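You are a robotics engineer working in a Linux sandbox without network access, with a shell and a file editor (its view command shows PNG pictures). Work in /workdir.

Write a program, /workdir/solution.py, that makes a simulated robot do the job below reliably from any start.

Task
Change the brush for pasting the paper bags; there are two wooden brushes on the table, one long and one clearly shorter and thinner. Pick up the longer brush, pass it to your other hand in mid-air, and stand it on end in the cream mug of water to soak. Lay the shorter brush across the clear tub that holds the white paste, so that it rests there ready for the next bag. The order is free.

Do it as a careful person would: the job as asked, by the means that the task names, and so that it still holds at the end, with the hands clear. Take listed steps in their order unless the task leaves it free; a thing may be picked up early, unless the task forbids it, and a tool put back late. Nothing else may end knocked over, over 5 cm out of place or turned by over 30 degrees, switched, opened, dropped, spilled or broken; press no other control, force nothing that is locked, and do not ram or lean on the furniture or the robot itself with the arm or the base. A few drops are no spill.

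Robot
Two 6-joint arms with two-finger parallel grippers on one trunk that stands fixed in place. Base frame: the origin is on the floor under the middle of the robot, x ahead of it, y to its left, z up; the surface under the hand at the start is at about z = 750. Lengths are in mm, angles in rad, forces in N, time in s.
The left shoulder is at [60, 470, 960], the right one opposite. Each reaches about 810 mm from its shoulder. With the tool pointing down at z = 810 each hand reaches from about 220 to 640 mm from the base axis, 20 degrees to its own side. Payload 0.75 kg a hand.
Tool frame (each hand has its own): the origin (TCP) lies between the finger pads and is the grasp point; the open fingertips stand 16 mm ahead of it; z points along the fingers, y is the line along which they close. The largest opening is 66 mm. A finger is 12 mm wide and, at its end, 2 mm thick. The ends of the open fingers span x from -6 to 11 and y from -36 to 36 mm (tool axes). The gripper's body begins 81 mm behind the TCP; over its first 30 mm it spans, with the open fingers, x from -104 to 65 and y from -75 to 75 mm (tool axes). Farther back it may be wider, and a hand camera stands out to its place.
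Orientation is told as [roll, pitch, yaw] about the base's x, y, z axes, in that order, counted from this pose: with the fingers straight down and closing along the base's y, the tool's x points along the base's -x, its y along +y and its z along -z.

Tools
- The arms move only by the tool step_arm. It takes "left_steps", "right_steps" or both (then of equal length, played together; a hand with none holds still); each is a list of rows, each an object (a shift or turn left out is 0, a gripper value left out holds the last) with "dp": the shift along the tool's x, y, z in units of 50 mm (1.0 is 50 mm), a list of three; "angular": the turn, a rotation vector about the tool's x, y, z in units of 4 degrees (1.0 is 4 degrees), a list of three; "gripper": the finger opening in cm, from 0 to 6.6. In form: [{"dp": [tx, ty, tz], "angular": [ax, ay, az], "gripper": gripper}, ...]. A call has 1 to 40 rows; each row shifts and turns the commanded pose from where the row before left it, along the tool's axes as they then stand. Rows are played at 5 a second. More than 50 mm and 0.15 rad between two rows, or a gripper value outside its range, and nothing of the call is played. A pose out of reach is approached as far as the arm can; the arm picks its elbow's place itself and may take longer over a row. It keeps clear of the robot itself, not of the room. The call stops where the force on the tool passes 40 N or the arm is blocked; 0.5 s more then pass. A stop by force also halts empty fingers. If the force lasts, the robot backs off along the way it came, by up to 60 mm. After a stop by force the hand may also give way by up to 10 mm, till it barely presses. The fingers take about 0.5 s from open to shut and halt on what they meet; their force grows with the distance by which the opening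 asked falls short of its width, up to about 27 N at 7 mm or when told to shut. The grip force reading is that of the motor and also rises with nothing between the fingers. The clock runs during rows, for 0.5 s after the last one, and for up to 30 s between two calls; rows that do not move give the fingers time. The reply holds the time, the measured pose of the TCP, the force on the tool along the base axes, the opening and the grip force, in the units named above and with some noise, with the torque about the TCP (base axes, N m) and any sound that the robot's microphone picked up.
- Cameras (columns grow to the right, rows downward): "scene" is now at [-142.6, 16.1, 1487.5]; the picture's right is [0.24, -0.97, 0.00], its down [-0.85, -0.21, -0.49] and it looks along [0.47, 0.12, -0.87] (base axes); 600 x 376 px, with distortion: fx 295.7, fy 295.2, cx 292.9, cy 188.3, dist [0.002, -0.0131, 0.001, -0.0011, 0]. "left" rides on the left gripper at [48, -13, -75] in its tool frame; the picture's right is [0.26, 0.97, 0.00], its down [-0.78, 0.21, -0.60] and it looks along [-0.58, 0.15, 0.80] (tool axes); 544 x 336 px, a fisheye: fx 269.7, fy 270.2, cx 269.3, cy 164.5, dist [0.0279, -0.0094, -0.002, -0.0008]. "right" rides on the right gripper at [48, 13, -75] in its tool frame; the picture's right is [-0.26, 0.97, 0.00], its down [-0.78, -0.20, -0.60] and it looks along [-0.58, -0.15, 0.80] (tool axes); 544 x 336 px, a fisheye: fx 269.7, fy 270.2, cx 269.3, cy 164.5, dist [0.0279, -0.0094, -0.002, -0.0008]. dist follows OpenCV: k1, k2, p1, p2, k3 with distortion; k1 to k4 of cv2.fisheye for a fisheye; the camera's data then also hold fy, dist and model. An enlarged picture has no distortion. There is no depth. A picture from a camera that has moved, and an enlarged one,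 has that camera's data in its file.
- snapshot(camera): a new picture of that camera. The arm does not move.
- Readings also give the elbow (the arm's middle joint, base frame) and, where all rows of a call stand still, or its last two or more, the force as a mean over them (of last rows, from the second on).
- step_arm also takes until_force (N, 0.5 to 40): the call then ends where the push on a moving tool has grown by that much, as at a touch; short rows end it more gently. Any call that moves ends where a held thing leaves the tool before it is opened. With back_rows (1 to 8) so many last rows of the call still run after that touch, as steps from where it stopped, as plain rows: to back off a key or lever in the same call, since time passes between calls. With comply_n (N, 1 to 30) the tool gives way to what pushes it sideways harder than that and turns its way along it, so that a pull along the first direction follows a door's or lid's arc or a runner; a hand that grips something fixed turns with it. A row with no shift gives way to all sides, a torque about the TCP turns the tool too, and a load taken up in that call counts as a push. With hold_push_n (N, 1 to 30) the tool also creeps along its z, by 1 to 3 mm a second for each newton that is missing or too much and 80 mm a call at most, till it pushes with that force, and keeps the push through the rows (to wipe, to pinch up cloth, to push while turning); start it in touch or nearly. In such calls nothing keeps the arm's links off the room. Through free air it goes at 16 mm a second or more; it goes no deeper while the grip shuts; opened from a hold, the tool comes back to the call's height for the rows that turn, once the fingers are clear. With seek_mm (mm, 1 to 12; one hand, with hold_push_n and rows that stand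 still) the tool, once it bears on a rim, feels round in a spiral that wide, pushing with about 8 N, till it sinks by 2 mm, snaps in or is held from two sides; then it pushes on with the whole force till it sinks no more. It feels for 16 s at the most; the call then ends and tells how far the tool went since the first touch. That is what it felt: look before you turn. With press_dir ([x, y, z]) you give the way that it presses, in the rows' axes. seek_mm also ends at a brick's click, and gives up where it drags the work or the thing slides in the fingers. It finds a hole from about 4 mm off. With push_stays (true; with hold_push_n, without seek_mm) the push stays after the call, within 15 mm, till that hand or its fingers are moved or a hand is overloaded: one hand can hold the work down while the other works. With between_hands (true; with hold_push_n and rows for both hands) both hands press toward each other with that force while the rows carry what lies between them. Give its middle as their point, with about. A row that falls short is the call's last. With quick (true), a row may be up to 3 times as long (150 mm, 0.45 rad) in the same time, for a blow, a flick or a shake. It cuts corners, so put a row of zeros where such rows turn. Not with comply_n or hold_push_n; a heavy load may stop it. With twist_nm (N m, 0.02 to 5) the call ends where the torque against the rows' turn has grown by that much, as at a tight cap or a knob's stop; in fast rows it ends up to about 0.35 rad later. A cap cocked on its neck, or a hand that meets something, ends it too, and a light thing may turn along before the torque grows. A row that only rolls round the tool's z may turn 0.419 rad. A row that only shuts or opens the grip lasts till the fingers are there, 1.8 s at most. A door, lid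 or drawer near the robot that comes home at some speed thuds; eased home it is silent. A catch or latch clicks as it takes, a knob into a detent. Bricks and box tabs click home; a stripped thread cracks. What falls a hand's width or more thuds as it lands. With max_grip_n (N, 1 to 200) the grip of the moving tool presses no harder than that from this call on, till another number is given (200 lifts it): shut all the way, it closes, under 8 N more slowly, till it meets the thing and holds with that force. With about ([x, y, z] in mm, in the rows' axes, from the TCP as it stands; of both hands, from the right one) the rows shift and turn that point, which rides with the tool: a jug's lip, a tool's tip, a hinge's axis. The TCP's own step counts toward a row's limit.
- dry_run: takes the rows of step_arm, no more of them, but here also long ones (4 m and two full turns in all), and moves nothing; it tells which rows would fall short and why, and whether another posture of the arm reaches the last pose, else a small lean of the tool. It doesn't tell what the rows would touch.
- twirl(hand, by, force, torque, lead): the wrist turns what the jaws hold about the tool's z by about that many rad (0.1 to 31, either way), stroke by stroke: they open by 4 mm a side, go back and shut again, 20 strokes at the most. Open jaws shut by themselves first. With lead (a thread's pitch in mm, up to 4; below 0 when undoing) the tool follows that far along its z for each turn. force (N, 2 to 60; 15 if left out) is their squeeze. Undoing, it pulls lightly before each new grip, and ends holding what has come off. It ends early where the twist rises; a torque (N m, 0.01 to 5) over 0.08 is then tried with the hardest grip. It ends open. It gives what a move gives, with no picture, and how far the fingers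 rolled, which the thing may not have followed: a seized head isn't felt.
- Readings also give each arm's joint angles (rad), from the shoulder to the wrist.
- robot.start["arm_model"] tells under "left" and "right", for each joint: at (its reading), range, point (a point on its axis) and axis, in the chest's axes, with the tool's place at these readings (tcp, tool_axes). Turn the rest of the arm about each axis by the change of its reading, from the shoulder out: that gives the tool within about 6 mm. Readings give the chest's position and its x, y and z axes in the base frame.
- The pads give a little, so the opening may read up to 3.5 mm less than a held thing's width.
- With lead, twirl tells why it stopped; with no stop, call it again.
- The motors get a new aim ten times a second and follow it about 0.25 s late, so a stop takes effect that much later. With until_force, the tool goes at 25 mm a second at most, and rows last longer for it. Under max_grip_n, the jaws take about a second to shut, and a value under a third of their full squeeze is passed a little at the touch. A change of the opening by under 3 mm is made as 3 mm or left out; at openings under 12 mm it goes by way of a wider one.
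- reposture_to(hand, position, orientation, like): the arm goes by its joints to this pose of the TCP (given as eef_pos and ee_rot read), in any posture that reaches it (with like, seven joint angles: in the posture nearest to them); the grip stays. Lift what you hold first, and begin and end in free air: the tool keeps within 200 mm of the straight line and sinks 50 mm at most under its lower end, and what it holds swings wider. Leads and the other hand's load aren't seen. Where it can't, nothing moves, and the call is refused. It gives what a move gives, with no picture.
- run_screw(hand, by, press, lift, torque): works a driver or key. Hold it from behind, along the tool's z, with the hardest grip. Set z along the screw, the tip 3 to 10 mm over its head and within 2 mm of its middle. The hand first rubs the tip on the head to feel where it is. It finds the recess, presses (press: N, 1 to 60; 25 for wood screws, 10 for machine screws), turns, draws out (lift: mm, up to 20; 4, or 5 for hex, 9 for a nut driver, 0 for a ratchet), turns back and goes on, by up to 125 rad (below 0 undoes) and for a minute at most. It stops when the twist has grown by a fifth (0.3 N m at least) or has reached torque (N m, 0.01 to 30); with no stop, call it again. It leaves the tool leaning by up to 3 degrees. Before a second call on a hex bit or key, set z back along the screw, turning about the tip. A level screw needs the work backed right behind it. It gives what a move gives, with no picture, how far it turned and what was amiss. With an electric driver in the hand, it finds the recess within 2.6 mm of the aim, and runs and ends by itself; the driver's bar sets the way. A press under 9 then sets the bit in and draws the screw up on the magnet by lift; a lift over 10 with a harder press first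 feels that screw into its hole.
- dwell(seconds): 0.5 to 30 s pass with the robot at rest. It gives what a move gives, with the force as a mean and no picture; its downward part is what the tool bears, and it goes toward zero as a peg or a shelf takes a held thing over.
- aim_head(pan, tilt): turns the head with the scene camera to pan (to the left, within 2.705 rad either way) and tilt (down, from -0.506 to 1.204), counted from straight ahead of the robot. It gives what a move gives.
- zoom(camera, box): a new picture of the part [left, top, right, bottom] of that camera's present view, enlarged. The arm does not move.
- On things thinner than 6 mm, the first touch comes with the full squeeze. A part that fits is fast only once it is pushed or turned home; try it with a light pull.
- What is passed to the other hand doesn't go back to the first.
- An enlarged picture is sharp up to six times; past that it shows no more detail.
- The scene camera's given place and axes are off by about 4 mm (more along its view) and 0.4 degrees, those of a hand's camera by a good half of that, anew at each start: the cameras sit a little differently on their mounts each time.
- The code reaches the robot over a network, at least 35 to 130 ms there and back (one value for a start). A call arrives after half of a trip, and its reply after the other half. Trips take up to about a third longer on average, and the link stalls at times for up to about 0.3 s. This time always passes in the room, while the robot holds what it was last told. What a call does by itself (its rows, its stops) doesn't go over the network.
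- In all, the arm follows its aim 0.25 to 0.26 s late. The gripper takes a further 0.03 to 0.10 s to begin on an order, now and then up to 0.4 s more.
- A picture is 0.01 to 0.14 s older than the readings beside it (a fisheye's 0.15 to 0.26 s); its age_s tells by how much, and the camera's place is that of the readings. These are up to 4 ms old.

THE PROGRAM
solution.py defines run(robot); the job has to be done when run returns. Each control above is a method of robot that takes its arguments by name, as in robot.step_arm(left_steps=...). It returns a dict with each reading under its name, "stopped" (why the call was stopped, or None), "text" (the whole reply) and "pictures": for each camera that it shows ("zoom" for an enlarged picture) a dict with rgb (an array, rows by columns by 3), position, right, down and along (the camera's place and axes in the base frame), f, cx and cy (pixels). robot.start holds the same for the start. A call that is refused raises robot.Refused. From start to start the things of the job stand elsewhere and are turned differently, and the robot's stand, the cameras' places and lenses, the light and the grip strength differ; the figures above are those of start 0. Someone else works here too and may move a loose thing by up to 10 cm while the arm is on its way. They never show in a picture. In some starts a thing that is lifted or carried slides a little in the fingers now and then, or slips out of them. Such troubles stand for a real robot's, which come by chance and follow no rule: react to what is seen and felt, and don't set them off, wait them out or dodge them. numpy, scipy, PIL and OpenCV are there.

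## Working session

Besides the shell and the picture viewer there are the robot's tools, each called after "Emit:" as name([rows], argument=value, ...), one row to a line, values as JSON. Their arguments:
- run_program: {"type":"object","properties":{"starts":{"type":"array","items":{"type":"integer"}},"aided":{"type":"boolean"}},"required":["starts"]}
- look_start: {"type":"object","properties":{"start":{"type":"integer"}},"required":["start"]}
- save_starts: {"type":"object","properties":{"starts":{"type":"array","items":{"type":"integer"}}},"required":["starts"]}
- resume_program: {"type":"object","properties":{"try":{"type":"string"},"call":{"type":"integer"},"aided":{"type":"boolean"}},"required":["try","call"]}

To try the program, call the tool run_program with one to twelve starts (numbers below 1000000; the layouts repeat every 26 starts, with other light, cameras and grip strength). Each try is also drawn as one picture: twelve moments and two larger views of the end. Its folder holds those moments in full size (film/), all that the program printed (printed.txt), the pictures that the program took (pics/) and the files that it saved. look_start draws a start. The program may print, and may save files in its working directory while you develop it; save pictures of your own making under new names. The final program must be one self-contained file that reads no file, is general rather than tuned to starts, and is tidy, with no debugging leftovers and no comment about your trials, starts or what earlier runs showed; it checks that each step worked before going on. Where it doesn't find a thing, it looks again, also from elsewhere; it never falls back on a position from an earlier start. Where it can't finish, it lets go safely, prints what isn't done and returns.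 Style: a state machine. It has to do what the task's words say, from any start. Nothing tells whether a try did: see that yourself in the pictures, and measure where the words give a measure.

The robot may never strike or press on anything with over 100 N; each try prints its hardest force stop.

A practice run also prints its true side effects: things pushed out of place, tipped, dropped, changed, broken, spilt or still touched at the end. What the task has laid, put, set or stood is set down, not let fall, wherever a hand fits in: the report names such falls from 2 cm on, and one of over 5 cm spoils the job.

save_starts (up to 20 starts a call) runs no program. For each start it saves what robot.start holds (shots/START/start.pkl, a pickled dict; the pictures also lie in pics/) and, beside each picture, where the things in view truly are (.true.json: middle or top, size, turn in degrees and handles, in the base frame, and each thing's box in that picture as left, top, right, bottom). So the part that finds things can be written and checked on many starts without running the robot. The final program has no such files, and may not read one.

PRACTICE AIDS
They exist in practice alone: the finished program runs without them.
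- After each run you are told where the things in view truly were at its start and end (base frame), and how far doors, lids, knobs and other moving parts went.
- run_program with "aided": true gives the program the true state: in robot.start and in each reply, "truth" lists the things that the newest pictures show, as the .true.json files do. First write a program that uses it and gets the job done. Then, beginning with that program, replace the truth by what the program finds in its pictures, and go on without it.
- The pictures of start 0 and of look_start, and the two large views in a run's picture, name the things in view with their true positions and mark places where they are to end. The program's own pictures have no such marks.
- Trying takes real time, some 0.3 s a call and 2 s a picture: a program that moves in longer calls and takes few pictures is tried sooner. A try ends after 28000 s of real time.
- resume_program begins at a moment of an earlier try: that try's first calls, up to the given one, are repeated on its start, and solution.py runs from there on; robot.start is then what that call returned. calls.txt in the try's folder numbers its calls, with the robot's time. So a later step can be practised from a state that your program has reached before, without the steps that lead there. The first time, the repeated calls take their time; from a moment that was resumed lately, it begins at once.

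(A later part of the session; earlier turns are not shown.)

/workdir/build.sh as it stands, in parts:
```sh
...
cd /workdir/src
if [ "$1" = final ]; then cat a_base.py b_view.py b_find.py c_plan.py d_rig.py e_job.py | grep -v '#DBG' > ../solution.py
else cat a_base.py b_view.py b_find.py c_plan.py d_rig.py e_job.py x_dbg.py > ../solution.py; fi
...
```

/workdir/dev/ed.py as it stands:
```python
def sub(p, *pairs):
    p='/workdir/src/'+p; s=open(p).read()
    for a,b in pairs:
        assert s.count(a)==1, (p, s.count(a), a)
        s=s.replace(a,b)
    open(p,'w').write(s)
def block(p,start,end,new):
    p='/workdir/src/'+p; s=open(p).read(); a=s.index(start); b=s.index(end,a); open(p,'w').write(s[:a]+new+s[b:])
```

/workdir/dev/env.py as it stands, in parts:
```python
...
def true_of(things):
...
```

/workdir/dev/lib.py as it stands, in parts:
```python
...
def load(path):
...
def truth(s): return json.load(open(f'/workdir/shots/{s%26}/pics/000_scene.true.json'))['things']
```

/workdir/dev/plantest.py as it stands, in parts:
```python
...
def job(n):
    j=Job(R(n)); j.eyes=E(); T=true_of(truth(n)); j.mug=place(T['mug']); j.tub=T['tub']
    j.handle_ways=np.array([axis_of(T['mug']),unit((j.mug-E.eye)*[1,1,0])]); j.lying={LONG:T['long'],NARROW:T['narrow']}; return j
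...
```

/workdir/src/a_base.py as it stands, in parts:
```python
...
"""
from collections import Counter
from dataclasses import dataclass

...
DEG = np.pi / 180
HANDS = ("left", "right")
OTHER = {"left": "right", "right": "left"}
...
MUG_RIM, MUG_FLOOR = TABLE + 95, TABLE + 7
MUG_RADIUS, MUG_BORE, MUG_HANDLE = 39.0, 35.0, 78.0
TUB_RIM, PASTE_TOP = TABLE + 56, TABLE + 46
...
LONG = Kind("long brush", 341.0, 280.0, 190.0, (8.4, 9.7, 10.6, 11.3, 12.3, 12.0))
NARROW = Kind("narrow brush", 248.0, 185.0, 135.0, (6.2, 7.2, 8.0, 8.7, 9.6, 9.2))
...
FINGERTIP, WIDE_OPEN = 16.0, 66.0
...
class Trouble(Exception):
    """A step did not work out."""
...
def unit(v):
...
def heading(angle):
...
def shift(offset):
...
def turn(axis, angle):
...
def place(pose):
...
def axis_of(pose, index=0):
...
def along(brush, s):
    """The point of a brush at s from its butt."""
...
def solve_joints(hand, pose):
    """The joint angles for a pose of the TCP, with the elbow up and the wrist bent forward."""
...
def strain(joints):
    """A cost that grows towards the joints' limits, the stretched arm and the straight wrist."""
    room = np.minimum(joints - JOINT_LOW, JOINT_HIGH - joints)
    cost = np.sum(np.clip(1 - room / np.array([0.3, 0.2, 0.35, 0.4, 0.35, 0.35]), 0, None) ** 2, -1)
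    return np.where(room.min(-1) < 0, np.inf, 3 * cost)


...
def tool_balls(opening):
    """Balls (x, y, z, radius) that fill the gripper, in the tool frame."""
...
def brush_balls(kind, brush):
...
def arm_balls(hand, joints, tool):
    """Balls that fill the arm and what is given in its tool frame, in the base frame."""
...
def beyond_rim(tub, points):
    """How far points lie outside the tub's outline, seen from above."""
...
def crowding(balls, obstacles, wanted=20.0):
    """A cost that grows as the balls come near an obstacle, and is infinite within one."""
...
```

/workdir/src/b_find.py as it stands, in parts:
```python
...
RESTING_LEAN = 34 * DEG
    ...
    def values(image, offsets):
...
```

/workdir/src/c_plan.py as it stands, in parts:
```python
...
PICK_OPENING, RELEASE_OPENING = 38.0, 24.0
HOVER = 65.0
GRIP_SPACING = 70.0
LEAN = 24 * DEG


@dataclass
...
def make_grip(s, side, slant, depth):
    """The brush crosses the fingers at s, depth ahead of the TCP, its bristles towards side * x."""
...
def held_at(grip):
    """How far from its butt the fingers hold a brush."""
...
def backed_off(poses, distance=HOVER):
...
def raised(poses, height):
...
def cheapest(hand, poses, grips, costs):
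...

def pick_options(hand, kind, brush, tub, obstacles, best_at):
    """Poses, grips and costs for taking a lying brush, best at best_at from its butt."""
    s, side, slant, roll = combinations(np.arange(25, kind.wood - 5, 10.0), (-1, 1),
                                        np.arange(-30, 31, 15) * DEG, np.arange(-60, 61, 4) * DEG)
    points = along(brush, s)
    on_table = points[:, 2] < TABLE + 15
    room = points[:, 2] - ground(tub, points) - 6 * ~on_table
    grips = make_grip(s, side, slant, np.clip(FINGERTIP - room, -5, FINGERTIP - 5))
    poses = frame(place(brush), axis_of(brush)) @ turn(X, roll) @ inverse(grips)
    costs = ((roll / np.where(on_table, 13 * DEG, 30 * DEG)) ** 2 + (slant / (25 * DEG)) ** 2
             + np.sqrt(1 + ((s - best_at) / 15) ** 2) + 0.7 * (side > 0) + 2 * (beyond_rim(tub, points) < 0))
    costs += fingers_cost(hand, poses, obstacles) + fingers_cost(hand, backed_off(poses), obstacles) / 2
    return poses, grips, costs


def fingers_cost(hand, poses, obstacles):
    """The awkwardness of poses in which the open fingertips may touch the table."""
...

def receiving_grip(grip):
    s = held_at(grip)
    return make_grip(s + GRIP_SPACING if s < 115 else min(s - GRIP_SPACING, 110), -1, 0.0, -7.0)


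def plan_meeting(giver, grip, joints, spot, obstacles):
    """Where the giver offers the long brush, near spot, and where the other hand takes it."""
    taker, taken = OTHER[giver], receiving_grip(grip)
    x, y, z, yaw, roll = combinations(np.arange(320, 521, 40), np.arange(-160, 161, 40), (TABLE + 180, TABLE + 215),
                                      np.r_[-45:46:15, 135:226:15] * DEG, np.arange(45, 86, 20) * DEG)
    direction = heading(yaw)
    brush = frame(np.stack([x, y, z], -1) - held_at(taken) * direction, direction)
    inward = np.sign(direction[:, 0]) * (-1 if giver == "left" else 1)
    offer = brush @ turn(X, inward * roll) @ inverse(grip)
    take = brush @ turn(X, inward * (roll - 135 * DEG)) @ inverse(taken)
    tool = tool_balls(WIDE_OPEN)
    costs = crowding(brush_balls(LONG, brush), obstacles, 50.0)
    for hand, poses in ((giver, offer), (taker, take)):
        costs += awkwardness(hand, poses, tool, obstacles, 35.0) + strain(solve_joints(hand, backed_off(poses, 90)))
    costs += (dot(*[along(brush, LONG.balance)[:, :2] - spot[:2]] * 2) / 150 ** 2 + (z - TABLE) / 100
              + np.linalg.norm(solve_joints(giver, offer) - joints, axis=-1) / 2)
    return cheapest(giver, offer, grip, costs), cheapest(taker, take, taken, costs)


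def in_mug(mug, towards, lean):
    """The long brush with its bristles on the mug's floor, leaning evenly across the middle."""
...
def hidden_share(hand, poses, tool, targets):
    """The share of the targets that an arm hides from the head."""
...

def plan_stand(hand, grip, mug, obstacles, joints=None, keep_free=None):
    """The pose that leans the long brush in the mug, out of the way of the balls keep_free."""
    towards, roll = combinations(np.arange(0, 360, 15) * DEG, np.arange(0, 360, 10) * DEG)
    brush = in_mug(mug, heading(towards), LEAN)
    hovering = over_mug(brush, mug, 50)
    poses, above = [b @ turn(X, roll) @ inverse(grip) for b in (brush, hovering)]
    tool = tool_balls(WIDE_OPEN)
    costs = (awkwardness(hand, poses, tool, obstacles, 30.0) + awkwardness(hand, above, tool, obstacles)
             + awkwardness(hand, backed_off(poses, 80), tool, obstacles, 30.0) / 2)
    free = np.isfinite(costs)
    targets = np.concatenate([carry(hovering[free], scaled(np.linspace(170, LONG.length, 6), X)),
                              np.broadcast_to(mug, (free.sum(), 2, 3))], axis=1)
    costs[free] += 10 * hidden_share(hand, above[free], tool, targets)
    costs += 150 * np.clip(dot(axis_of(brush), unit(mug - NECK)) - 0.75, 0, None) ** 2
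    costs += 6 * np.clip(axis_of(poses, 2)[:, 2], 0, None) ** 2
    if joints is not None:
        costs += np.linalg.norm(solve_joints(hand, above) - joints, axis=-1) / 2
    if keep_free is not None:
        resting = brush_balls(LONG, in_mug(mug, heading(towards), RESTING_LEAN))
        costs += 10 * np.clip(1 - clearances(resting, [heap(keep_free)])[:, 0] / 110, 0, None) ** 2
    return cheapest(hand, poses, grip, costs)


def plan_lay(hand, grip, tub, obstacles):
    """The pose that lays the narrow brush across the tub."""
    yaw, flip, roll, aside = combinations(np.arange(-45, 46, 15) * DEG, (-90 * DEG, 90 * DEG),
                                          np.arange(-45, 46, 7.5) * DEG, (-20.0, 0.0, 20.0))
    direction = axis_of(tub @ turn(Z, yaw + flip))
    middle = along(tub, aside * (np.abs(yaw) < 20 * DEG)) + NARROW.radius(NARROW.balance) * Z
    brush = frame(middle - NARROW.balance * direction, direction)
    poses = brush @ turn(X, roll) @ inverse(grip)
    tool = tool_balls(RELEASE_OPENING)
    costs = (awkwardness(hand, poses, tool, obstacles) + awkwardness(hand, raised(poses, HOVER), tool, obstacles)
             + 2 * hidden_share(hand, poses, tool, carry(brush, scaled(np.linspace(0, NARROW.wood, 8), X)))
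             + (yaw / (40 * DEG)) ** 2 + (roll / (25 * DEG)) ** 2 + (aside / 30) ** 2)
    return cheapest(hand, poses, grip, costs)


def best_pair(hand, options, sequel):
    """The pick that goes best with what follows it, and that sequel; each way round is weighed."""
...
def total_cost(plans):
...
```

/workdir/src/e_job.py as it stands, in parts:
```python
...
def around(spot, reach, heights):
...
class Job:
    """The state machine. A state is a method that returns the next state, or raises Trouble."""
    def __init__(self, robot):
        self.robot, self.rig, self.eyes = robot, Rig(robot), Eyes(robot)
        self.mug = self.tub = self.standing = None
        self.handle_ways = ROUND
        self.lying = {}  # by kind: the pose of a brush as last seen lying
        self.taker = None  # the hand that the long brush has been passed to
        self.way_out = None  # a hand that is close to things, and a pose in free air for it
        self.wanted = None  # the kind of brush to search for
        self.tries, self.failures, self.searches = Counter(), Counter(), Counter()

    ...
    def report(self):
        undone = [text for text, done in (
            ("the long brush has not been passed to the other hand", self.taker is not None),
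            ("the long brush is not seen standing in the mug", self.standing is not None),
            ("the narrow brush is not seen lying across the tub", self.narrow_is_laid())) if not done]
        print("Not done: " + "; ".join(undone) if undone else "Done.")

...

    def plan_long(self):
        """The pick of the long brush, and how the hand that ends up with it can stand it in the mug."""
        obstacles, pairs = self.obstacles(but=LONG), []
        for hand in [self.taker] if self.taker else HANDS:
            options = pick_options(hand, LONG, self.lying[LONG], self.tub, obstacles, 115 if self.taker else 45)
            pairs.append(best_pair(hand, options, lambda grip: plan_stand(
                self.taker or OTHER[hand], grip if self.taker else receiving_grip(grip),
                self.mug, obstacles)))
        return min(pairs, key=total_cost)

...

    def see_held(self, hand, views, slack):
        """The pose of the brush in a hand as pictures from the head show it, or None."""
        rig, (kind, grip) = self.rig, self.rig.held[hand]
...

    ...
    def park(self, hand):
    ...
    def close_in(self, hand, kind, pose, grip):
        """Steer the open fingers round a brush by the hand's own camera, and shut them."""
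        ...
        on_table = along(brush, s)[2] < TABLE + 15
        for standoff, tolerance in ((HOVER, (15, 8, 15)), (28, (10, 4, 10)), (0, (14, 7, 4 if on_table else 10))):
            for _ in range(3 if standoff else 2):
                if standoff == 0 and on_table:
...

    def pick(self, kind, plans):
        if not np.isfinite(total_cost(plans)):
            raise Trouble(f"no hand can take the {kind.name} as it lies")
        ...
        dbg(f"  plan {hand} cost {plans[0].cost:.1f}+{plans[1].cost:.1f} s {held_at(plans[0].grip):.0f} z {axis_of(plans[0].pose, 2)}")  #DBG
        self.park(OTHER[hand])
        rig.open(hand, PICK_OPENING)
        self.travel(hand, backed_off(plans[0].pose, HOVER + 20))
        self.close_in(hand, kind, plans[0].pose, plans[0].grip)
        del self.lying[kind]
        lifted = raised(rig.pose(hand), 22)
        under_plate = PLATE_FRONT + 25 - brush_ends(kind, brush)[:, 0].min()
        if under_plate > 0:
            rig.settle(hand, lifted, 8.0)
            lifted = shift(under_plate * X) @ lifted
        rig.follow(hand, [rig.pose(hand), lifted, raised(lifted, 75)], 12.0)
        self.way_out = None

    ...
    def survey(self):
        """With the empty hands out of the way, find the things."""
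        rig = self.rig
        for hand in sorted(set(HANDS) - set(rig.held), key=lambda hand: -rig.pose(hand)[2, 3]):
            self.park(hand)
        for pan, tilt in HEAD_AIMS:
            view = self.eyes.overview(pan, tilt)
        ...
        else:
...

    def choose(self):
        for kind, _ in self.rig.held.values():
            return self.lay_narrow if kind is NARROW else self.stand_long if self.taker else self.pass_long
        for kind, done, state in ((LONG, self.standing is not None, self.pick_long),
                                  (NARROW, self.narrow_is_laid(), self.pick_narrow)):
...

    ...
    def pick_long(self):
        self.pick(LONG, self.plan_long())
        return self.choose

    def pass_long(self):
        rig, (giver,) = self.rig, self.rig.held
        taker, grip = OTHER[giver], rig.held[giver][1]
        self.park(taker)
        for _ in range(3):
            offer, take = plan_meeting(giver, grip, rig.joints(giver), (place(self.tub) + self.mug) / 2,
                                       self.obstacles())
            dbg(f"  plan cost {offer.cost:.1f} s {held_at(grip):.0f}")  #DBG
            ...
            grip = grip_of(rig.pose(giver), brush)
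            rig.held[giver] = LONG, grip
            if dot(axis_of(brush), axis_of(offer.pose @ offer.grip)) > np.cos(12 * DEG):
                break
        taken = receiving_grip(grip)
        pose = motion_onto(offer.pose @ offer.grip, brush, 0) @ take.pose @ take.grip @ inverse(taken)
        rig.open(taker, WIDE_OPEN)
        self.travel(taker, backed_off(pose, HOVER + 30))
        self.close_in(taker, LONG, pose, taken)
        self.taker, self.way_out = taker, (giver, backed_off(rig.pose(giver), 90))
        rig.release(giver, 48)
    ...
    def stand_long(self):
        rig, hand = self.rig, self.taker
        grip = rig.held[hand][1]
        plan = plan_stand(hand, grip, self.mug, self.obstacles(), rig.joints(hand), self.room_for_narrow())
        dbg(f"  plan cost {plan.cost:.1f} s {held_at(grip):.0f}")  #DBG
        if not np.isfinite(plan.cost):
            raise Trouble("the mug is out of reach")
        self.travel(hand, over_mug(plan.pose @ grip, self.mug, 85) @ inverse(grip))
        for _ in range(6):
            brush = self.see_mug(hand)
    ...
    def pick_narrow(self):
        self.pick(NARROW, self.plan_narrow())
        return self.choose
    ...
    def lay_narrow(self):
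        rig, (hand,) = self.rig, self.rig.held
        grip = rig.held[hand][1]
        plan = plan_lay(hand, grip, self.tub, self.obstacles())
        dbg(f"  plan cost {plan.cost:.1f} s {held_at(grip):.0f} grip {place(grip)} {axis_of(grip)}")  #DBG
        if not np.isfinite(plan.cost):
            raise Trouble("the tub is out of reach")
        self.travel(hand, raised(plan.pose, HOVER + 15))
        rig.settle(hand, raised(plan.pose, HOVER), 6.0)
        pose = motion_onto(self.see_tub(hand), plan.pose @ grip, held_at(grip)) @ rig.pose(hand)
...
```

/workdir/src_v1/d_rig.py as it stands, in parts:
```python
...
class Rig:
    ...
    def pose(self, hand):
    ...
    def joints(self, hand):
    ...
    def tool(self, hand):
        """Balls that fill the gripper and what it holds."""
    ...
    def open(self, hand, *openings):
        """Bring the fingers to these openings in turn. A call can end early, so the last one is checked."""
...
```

```bash
cd /workdir/dev && sed -i 's/j.eyes=E(); //' plantest.py && python3 plantest.py 2>&1 | cut -c1-150; cd ..; echo; grep -h "tub score" runs/019*/dbg.txt runs/012*/dbg.txt | awk '{printf "%s/%s ", $3, $5}'; echo; grep -h "mug share" runs/019*/dbg.txt | awk '{printf "%s/%s ", $3, $5}'
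```

```text
0 pick r 1.0 s45 e74 meet 2.5 e113,89 stand 3.6 e69 narrow l 1.3 s125 e59 lay 1.2 e62 look r 0.1 0.9s 3.0s
1 pick l 1.2 s45 e62 meet 2.6 e65,109 stand 1.2 e132 narrow l 2.1 s135 e86 lay 0.9 e62 look r 0.1 0.9s 3.2s
2 pick l 1.0 s45 e74 meet 3.0 e75,94 stand 1.1 e113 narrow l 1.1 s135 e86 lay 0.9 e85 look l 0.1 0.9s 3.1s
3 pick l 1.1 s45 e117 meet 3.6 e81,73 stand 2.9 e62 narrow l 2.0 s125 e125 lay 1.3 e135 look l 0.1 1.0s 2.9s
4 pick l 1.0 s45 e68 meet 2.8 e79,103 stand 2.0 e97 narrow l 2.3 s145 e63 lay 0.6 e74 look l 0.1 0.8s 2.4s
5 pick l 1.2 s45 e60 meet 2.8 e69,83 stand 1.1 e104 narrow l 1.5 s135 e60 lay 1.4 e74 look r 0.1 0.6s 2.1s
6 pick l 1.0 s45 e74 meet 3.2 e93,74 stand 1.2 e97 narrow l 1.1 s135 e100 lay 0.9 e85 look l 0.1 0.7s 2.3s
7 pick l 2.6 s45 e58 meet 2.8 e66,112 stand 1.2 e117 narrow l 1.4 s135 e74 lay 2.1 e62 look r 0.1 0.5s 2.0s
8 pick r 1.0 s45 e74 meet 2.5 e113,89 stand 3.5 e62 narrow l 2.7 s115 e58 lay 1.7 e75 look r 0.1 0.6s 2.2s
9 pick l 9.3 s45 e45 meet 2.9 e55,135 stand 1.4 e144 narrow r 1.0 s135 e118 lay 0.9 e92 look r 0.1 0.7s 2.2s
10 pick l 1.2 s45 e60 meet 2.7 e69,83 stand 1.2 e100 narrow l 1.1 s135 e59 lay 1.1 e68 look l 0.1 0.5s 1.9s
11 pick l 1.0 s45 e74 meet 2.9 e69,83 stand 1.1 e103 narrow l 2.1 s135 e100 lay 0.9 e85 look l 0.1 0.6s 2.2s
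12 pick l 1.3 s45 e58 meet 2.5 e68,108 stand 1.2 e125 narrow l 1.2 s135 e69 lay 1.1 e60 look r 0.1 0.6s 2.2s
13 pick l 1.1 s45 e58 meet 3.0 e81,61 stand 1.1 e88 narrow l 1.7 s135 e94 lay 1.4 e63 look l 0.1 0.4s 1.7s
14 pick l 1.0 s45 e74 meet 3.1 e75,94 stand 1.2 e107 narrow l 1.1 s135 e96 lay 0.9 e85 look l 0.1 0.7s 2.3s
15 pick l 2.6 s45 e58 meet 2.7 e58,103 stand 1.2 e113 narrow r 1.0 s135 e96 lay 3.8 e58 look r 0.1 0.5s 1.8s
16 pick l 1.3 s45 e58 meet 2.5 e68,108 stand 1.2 e117 narrow l 1.4 s135 e66 lay 1.3 e62 look r 0.1 0.6s 2.1s
17 pick l 1.1 s45 e58 meet 2.9 e61,76 stand 1.1 e88 narrow l 1.0 s135 e73 lay 1.2 e63 look l 0.1 0.4s 1.7s
18 pick l 1.2 s45 e60 meet 2.8 e69,83 stand 1.2 e102 narrow l 1.8 s135 e57 lay 1.6 e58 look r 0.1 0.5s 1.8s
19 pick l 1.0 s45 e83 meet 3.0 e93,74 stand 1.2 e94 narrow l 1.4 s135 e70 lay 1.0 e96 look l 0.1 0.7s 2.4s
20 pick l 1.0 s45 e74 meet 3.0 e75,94 stand 1.1 e118 narrow l 2.0 s135 e106 lay 0.9 e73 look l 0.1 0.7s 2.3s
21 pick l 1.0 s45 e74 meet 2.9 e69,83 stand 1.1 e98 narrow l 1.8 s135 e103 lay 1.3 e85 look l 0.1 0.6s 2.2s
22 pick l 1.3 s45 e58 meet 2.7 e65,109 stand 1.2 e106 narrow l 1.3 s125 e59 lay 1.2 e62 look r 0.1 0.6s 2.2s
23 pick l 1.3 s45 e58 meet 2.6 e65,109 stand 1.3 e103 narrow l 1.6 s135 e56 lay 1.4 e72 look r 0.1 0.7s 2.3s
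24 pick l 2.1 s45 e60 meet 3.0 e72,66 stand 1.2 e65 narrow l 3.5 s135 e53 lay 3.8 e60 look l 0.1 0.3s 1.4s
25 pick l 1.0 s45 e74 meet 3.1 e75,94 stand 1.1 e103 narrow l 1.1 s135 e85 lay 0.9 e85 look l 0.1 0.7s 2.3s

0.91/0.64 0.95/0.91 0.86/0.71 0.78/0.55 0.86/0.70 0.89/0.64 0.95/0.91 0.95/0.90 0.86/0.71 0.78/0.41 0.89/0.72 0.83/0.63 0.90/0.89 0.84/0.75 0.71/0.52 0.79/0.72 0.75/0.60 0.86/0.85 0.86/0.84 0.86/0.84 0.86/0.87 0.86/0.85 0.55/0.35 0.70/0.86 0.75/0.89 0.82/0.71 0.68/0.36 0.82/0.56 0.88/0.64 0.97/0.89 0.89/0.72 0.71/0.40 0.89/0.72 0.86/0.64 0.89/0.88 0.84/0.69 0.69/0.46 0.86/0.64 0.91/0.64 0.99/0.91 0.95/0.92 0.92/0.92 0.67/0.39 0.97/0.91 0.96/0.91 0.97/0.91 0.68/0.36 0.97/0.91 0.94/0.91 0.96/0.91 0.68/0.31 0.99/0.91 0.93/0.90 0.98/0.92 0.68/0.32 0.95/0.92 0.98/0.92 0.96/0.91 0.68/0.32 0.98/0.91 0.96/0.92 0.98/0.91 0.66/0.29 0.96/0.93 0.95/0.92 0.96/0.90 0.69/0.30 0.96/0.91 0.94/0.91 0.97/0.90 0.64/0.29 0.92/0.91 0.95/0.91 1.00/0.91 0.63/0.28 0.99/0.91 0.96/0.92 0.99/0.90 0.60/0.26 0.97/0.92 0.93/0.91 0.99/0.90 0.67/0.29 0.98/0.92 0.93/0.92 0.98/0.91 0.64/0.29 0.97/0.92 0.93/0.92 0.99/0.90 0.67/0.30 0.97/0.92 0.93/0.92 0.98/0.91 0.70/0.30 0.97/0.92 0.95/0.91 0.95/0.91 0.62/0.28 0.98/0.91 0.95/0.92 0.98/0.91 0.67/0.30 0.95/0.92 0.95/0.91 0.98/0.90 0.68/0.30 0.99/0.92 0.93/0.91 0.99/0.91 0.67/0.33 0.98/0.91 0.94/0.91 0.98/0.91 0.68/0.30 0.97/0.91 0.95/0.92 0.96/0.91 0.67/0.30 0.95/0.92 0.93/0.91 0.98/0.91 0.67/0.31 0.98/0.92 0.94/0.91 0.97/0.91 0.68/0.31 0.96/0.93 0.96/0.91 0.97/0.91 0.67/0.30 0.89/0.60 0.95/0.82 0.85/0.85 0.67/0.56 0.84/0.69 0.85/0.63 0.91/0.90 0.91/0.90 0.86/0.72 0.75/0.51 0.84/0.72 0.85/0.66 0.94/0.93 0.87/0.83 0.80/0.57 0.88/0.73 0.92/0.64 1.00/0.91 1.00/0.91 0.90/0.73 0.85/0.75 0.94/0.74 0.82/0.59 0.91/0.88 0.88/0.72 0.70/0.30 0.85/0.70 0.84/0.63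 0.93/0.88 0.93/0.89 0.83/0.72 0.74/0.45 0.89/0.74 0.87/0.65 0.95/0.91 0.77/0.84 0.59/0.56 0.90/0.92 0.75/0.90 0.73/0.47 0.67/0.70 
0.86/1.00 0.93/1.00 0.91/1.00 0.88/0.99 0.87/0.97 0.89/0.95 0.84/0.95 0.89/0.94 0.84/0.95 0.93/1.00 0.90/1.00 0.91/1.00 0.88/0.98 0.93/0.98 0.84/0.95 0.88/0.95 0.89/0.94 0.86/0.94 0.88/0.94 0.95/1.00 0.89/0.98 0.95/0.99 0.90/0.95 0.95/0.92 0.90/0.95 0.94/0.94 0.92/0.93 0.88/0.93 0.97/1.00 0.98/0.99 0.98/1.00 0.97/0.95 0.96/0.95 0.93/0.94 0.92/0.94 0.94/0.95 0.96/0.95 0.94/0.94 0.97/0.95 0.94/0.94 0.48/0.76 0.96/0.95 0.94/0.95 0.85/1.00 0.86/1.00 0.89/1.00 0.86/0.96 0.88/0.97 0.85/0.95 0.85/0.95 0.85/0.95 0.86/0.95 0.87/1.00 0.88/1.00 0.87/1.00 0.91/0.97 0.92/0.96 0.92/0.95 0.86/0.92 0.92/0.94 0.84/0.94 
```

```bash
cd /workdir && rm -rf src_v2 && cp -r src src_v2 && cd dev && cat > e1.py <<'EOF'
from ed import *
sub('a_base.py',
('''    cost = np.sum(np.clip(1 - room / np.array([0.3, 0.2, 0.35, 0.4, 0.35, 0.35]), 0, None) ** 2, -1)
    return np.where(room.min(-1) < 0, np.inf, 3 * cost)
''','''    cost = np.clip(1 - room / np.array([0.3, 0.2, 0.35, 0.4, 0.35, 0.35]), 0, None) ** 2 @ [3, 3, 8, 3, 3, 3]
    return np.where(room.min(-1) < 0, np.inf, cost)
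'''),
('from collections import Counter\n','from collections import Counter, defaultdict\n'))
sub('c_plan.py',
('LEAN = 24 * DEG\n','LEAN = 24 * DEG\nPASS_COST = 6.0\n'),
('''def pick_options(hand, kind, brush, tub, obstacles, best_at):
''','''def repetition(poses, tried):
    """A cost for being like poses that have been tried already."""
    scale = np.array([0.5, 0.5, 0.5, 40])
    return sum(5 * np.exp(-np.sum(((poses - pose) / scale) ** 2, axis=(-2, -1))) for pose in tried)


def pick_options(hand, kind, brush, tub, obstacles, best_at, tried):
'''),
('np.arange(-60, 61, 4) * DEG)','np.arange(-68, 69, 4) * DEG)'),
('''    return poses, grips, costs


def fingers''','''    return poses, grips, costs + repetition(poses, tried)


def fingers'''),
('''def receiving_grip(grip):
    s = held_at(grip)
    return make_grip(s + GRIP_SPACING if s < 115 else min(s - GRIP_SPACING, 110), -1, 0.0, -7.0)
''','''def receiving_grip(kind, grip):
    """The other hand's grip. The narrow brush goes between the fingertips, which are to stay out of the paste."""
    s = held_at(grip)
    return make_grip(s + GRIP_SPACING if s < 0.45 * kind.wood else min(s - GRIP_SPACING, 110), -1, 0.0,
                     4.0 if kind is NARROW else -7.0)
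'''),
('''def plan_meeting(giver, grip, joints, spot, obstacles):
    """Where the giver offers the long brush, near spot, and where the other hand takes it."""
    taker, taken = OTHER[giver], receiving_grip(grip)
''','''def plan_meeting(giver, kind, grip, joints, spot, obstacles, tried):
    """Where the giver offers a brush, near spot, and where the other hand takes it."""
    taker, taken = OTHER[giver], receiving_grip(kind, grip)
'''),
('crowding(brush_balls(LONG, brush), obstacles, 50.0)','crowding(brush_balls(kind, brush), obstacles, 50.0) + repetition(offer, tried)'),
('along(brush, LONG.balance)[:, :2] - spot','along(brush, kind.balance)[:, :2] - spot'),
('def plan_stand(hand, grip, mug, obstacles, joints=None, keep_free=None):','def plan_stand(hand, grip, mug, obstacles, tried=(), joints=None, keep_free=None):'),
('''    costs += 6 * np.clip(axis_of(poses, 2)[:, 2], 0, None) ** 2
''','''    costs += 6 * np.clip(axis_of(poses, 2)[:, 2], 0, None) ** 2 + repetition(poses, tried)
'''),
('def plan_lay(hand, grip, tub, obstacles):','def plan_lay(hand, grip, tub, obstacles, tried=(), extra_cost=0.0):'),
('''(roll / (25 * DEG)) ** 2 + (aside / 30) ** 2)
    return cheapest(hand, poses, grip, costs)
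''','''(roll / (25 * DEG)) ** 2 + (aside / 30) ** 2)
    return cheapest(hand, poses, grip, costs + repetition(poses, tried) + extra_cost)
'''))
sub('e_job.py',
('''        self.taker = None  # the hand that the long brush has been passed to
''','''        self.takers = {}  # by kind: the hand that a brush has been passed to
        self.tried = defaultdict(list)  # by state: the poses that it has aimed for
'''),
('self.taker is not None),','LONG in self.takers),'))
block('e_job.py','    def plan_long(self):','    def see_held(',
'''    def pick_plans(self, kind, hands, best_at, sequel):
        """The best pick of a lying brush, and the plan that sequel(hand, grip, obstacles) gives for it."""
        obstacles, tried = self.obstacles(but=kind), self.tried[self.pick_long if kind is LONG else self.pick_narrow]
        return min([best_pair(hand, pick_options(hand, kind, self.lying[kind], self.tub, obstacles, best_at, tried),
                              lambda grip: sequel(hand, grip, obstacles)) for hand in hands], key=total_cost)

    def plan_long(self):
        """The pick of the long brush, and how it gets into the mug. Once passed, it stays with its taker."""
        if LONG in self.takers:
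            plans = self.pick_plans(LONG, [self.takers[LONG]], 115, lambda hand, grip, obstacles: plan_stand(
                hand, grip, self.mug, obstacles))
            if np.isfinite(total_cost(plans)):
                return plans
        return self.pick_plans(LONG, HANDS, 45, lambda hand, grip, obstacles: plan_stand(
            OTHER[hand], receiving_grip(LONG, grip), self.mug, obstacles))

    def lay_directly(self, hand, grip, obstacles):
        return plan_lay(hand, grip, self.tub, obstacles, self.tried[self.lay_narrow])

    def lay_after_passing(self, hand, grip, obstacles):
        return plan_lay(OTHER[hand], receiving_grip(NARROW, grip), self.tub, obstacles, extra_cost=PASS_COST)

    def plan_narrow(self):
        """The pick of the narrow brush, and how it gets on the tub: by way of the other hand if that is far."""
        return min(self.pick_plans(NARROW, HANDS, NARROW.balance, self.lay_directly),
                   self.pick_plans(NARROW, HANDS, NARROW.balance - GRIP_SPACING, self.lay_after_passing), key=total_cost)

    def room_for_narrow(self):
        """Balls that fill the way of the arms that are to move the narrow brush."""
        plans = self.plan_narrow() if NARROW in self.lying else None
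        if not np.isfinite(total_cost(plans)):
            return np.array([[*place(self.tub) + 100 * Z, 100]])
        return np.concatenate([arm_balls(plan.hand, solve_joints(plan.hand, raised(plan.pose, height)),
                                         tool_balls(WIDE_OPEN)) for plan in plans for height in (0, 90)])

    def hides_vessels(self, hand):
        targets = np.vstack([around(self.mug, MUG_RADIUS, (MUG_RIM,)), around(place(self.tub), 75, (TUB_RIM,))])
        return hidden_share(hand, self.rig.pose(hand), self.rig.tool(hand), targets) > 0.1

''')
sub('e_job.py',
('''        for standoff, tolerance in ((HOVER, (15, 8, 15)), (28, (10, 4, 10)), (0, (14, 7, 4 if on_table else 10))):
''','''        play = np.clip(FINGERTIP - along(grip, s)[2] - 8, 4, 10)
        for standoff, tolerance in ((HOVER, (15, 8, 15)), (28, (10, 4, 10)), (0, (14, 7, play))):
'''),
('''    def pick(self, kind, plans):
''','''    def pick(self, kind, plans, tried):
'''),
('''        self.park(OTHER[hand])
        rig.open(hand, PICK_OPENING)
''','''        tried.append(plans[0].pose)
        self.park(OTHER[hand])
        rig.open(hand, PICK_OPENING)
'''),
('''        del self.lying[kind]
        lifted''','''        del self.lying[kind]
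        if kind is NARROW or self.takers.get(kind) != hand:
            self.takers.pop(kind, None)
        lifted'''),
('''[rig.pose(hand), lifted, raised(lifted, 75)], 12.0)''','''[rig.pose(hand), lifted, backed_off(raised(lifted, 35), 40)], 12.0)'''),
('''        for hand in sorted(set(HANDS) - set(rig.held), key=lambda hand: -rig.pose(hand)[2, 3]):
            self.park(hand)
''','''        for hand in sorted(HANDS, key=lambda hand: (hand in rig.held, -rig.pose(hand)[2, 3])):
            if hand not in rig.held or self.hides_vessels(hand):
                self.park(hand)
'''),
('''        """With the empty hands out of the way, find the things."""''','''        """With the hands out of the way, find the things."""'''),
('''        for kind, _ in self.rig.held.values():
            return self.lay_narrow if kind is NARROW else self.stand_long if self.taker else self.pass_long
''','''        for hand, (kind, grip) in self.rig.held.items():
            if kind is LONG:
                return self.stand_long if kind in self.takers else self.pass_on
            direct, passed = [way(hand, grip, self.obstacles()) for way in (self.lay_directly, self.lay_after_passing)]
            return self.lay_narrow if kind in self.takers or direct.cost <= passed.cost else self.pass_on
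'''),
('self.pick(LONG, self.plan_long())','self.pick(LONG, self.plan_long(), self.tried[self.pick_long])'),
('self.pick(NARROW, self.plan_narrow())','self.pick(NARROW, self.plan_narrow(), self.tried[self.pick_narrow])'),
('''    def pass_long(self):
        rig, (giver,) = self.rig, self.rig.held
        taker, grip = OTHER[giver], rig.held[giver][1]
''','''    def pass_on(self):
        """Pass the held brush to the other hand in mid-air."""
        rig, (giver,) = self.rig, self.rig.held
        taker, (kind, grip) = OTHER[giver], rig.held[giver]
'''),
('''plan_meeting(giver, grip, rig.joints(giver), (place(self.tub) + self.mug) / 2,
                                       self.obstacles())''','''plan_meeting(giver, kind, grip, rig.joints(giver), (place(self.tub) + self.mug) / 2,
                                       self.obstacles(), self.tried[self.pass_on])'''),
('rig.held[giver] = LONG, grip','rig.held[giver] = kind, grip'),
('''        taken = receiving_grip(grip)
''','''        self.tried[self.pass_on].append(offer.pose)
        taken = receiving_grip(kind, grip)
'''),
('''        self.close_in(taker, LONG, pose, taken)
        self.taker, self.way_out = taker,''','''        self.close_in(taker, kind, pose, taken)
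        self.takers[kind], self.way_out = taker,'''),
('''        rig, hand = self.rig, self.taker
        grip = rig.held[hand][1]
        plan = plan_stand(hand, grip, self.mug, self.obstacles(), rig.joints(hand), self.room_for_narrow())
''','''        rig, (hand,) = self.rig, self.rig.held
        grip, tried = rig.held[hand][1], self.tried[self.stand_long]
        plan = plan_stand(hand, grip, self.mug, self.obstacles(), tried, rig.joints(hand), self.room_for_narrow())
'''),
('''            raise Trouble("the mug is out of reach")
''','''            raise Trouble("the mug is out of reach")
        tried.append(plan.pose)
'''),
('plan = plan_lay(hand, grip, self.tub, self.obstacles())','plan = self.lay_directly(hand, grip, self.obstacles())'),
('''            raise Trouble("the tub is out of reach")
''','''            raise Trouble("the tub is out of reach")
        self.tried[self.lay_narrow].append(plan.pose)
'''))
EOF
python3 e1.py && cd .. && ./build.sh && cd dev && cat > plantest.py <<'EOF'
from env import *
import sys
for f in('d_rig','e_job'): exec(compile(open(f'/workdir/src/{f}.py').read(),f,'exec'))
class R:
    def __init__(s,n): s.start=pickle.load(open(f'/workdir/shots/{n}/start.pkl','rb'))
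EYE=np.array([-133.5,0,1495.])
def job(n):
    j=Job(R(n)); T=true_of(truth(n)); j.mug=place(T['mug']); j.tub=T['tub']
    j.handle_ways=np.array([axis_of(T['mug']),unit((j.mug-EYE)*[1,1,0])]); j.lying={LONG:T['long'],NARROW:T['narrow']}; return j
el=lambda q:round(solve_joints(q.hand,q.pose)[2]/DEG)
def chain(j):
    t=time.time(); pl=j.plan_long()
    if pl is None: return 'NO LONG',np.inf
    p,st=pl
    del j.lying[LONG]
    spot=(place(j.tub)+j.mug)/2
    o,k=plan_meeting(p.hand,LONG,p.grip,solve_joints(p.hand,p.pose),spot,j.obstacles(),[])
    S=plan_stand(k.hand,k.grip,j.mug,j.obstacles(),[],solve_joints(k.hand,k.pose),j.room_for_narrow())
    j.standing=in_mug(j.mug,-unit(axis_of(S.pose@S.grip)*[1,1,0]),RESTING_LEAN)
    pn=j.plan_narrow()
    if pn is None: return 'NO NARROW',np.inf
    a,b=pn; x=''
    if a.hand!=b.hand:
        del j.lying[NARROW]
        o2,k2=plan_meeting(a.hand,NARROW,a.grip,solve_joints(a.hand,a.pose),spot,j.obstacles(),[]); x=f'meet {o2.cost:.1f} direct {j.lay_directly(a.hand,a.grip,j.obstacles()).cost:.1f}'
    return f'pick {p.hand[0]} {p.cost:.1f} s{held_at(p.grip):.0f} e{el(p)} meet {o.cost:.1f} stand {S.cost:.1f} e{el(S)} narrow {a.hand[0]} {a.cost:.1f} s{held_at(a.grip):.0f} e{el(a)} lay {b.hand[0]} {b.cost:.1f} e{el(b)} {x} {time.time()-t:.1f}s', max(p.cost,o.cost,S.cost,a.cost,b.cost)
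def one(a):
    n,seed=a; r=np.random.default_rng(seed*100+n); j=job(n); what='-'; d=np.zeros(3)
    if seed:
        what=['narrow','narrow','mug','tub'][seed%4]
        for _ in range(50):
            j=job(n); d=heading(np.array(r.uniform(0,7)))*r.uniform(60,100)
            if what=='narrow':
                b=j.lying[NARROW]; c=along(b,124); j.lying[NARROW]=shift(c+d)@turn(Z,r.uniform(-.3,.3))@shift(-c)@b
            elif what=='mug': j.mug=j.mug+d
            else: j.tub=shift(d)@j.tub; j.lying[LONG]=shift(d)@j.lying[LONG]
            P=along(j.lying[NARROW],np.linspace(0,248,20))
            if beyond_rim(j.tub,P).min()>15 and np.linalg.norm((P-j.mug)[:,:2],axis=1).min()>60 and beyond_rim(j.tub,j.mug)>60 and P[:,0].mean()>190 and j.mug[0]>225: break
    s,c=chain(j); return n,what,d[:2].round(),s,c
if __name__=='__main__':
    from multiprocessing import Pool
    seeds=[int(x) for x in sys.argv[2:]]
    with Pool(os.cpu_count()) as P: res=P.map(one,[(n,s) for s in seeds for n in range(26)])
    for r in res:
        if r[-1]>float(sys.argv[1]): print(*r[:-1])
    print(len(res))
EOF
nproc; OMP_NUM_THREADS=1 python3 plantest.py 4 0; OMP_NUM_THREADS=1 timeout 550 python3 plantest.py 6 1 2 3 4
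```

```text
1534 ../solution.py
2
9 - [0. 0.] pick l 10.5 s45 e53 meet 2.8 stand 1.3 e144 narrow r 1.0 s135 e118 lay r 0.9 e92  4.2s
24 - [0. 0.] pick l 2.1 s45 e60 meet 3.0 stand 1.2 e65 narrow l 3.8 s135 e60 lay l 4.1 e60  2.3s
26
5 narrow [-24. -97.] pick l 1.2 s45 e60 meet 2.8 stand 1.1 e104 narrow l 6.5 s115 e56 lay l 2.1 e87  3.7s
9 narrow [-57.  61.] pick l 10.5 s45 e53 meet 2.8 stand 1.4 e148 narrow r 1.7 s145 e98 lay r 0.8 e81  4.4s
24 narrow [ 65. -65.] pick l 2.1 s45 e60 meet 3.0 stand 1.5 e65 narrow r 1.1 s65 e63 lay l 11.6 e59 meet 3.1 direct inf 2.3s
9 mug [  6. -60.] pick l 10.5 s45 e53 meet 3.1 stand 1.3 e141 narrow r 1.0 s135 e118 lay r 0.9 e92  3.5s
7 tub [-24. -84.] pick l 9.8 s65 e57 meet 3.7 stand 0.5 e76 narrow r 1.0 s135 e77 lay r 1.3 e63  3.2s
15 tub [ 67. -67.] pick l 15.7 s95 e61 meet 3.9 stand 2.5 e87 narrow r 1.0 s135 e96 lay r 4.0 e61  3.1s
9 narrow [-42.  61.] pick l 10.5 s45 e53 meet 2.8 stand 1.4 e148 narrow r 1.4 s135 e98 lay r 0.9 e87  4.4s
24 narrow [ 34. -62.] pick l 2.1 s45 e60 meet 3.0 stand 1.2 e65 narrow r 1.0 s65 e72 lay l 11.6 e59 meet 3.0 direct inf 2.6s
104
```

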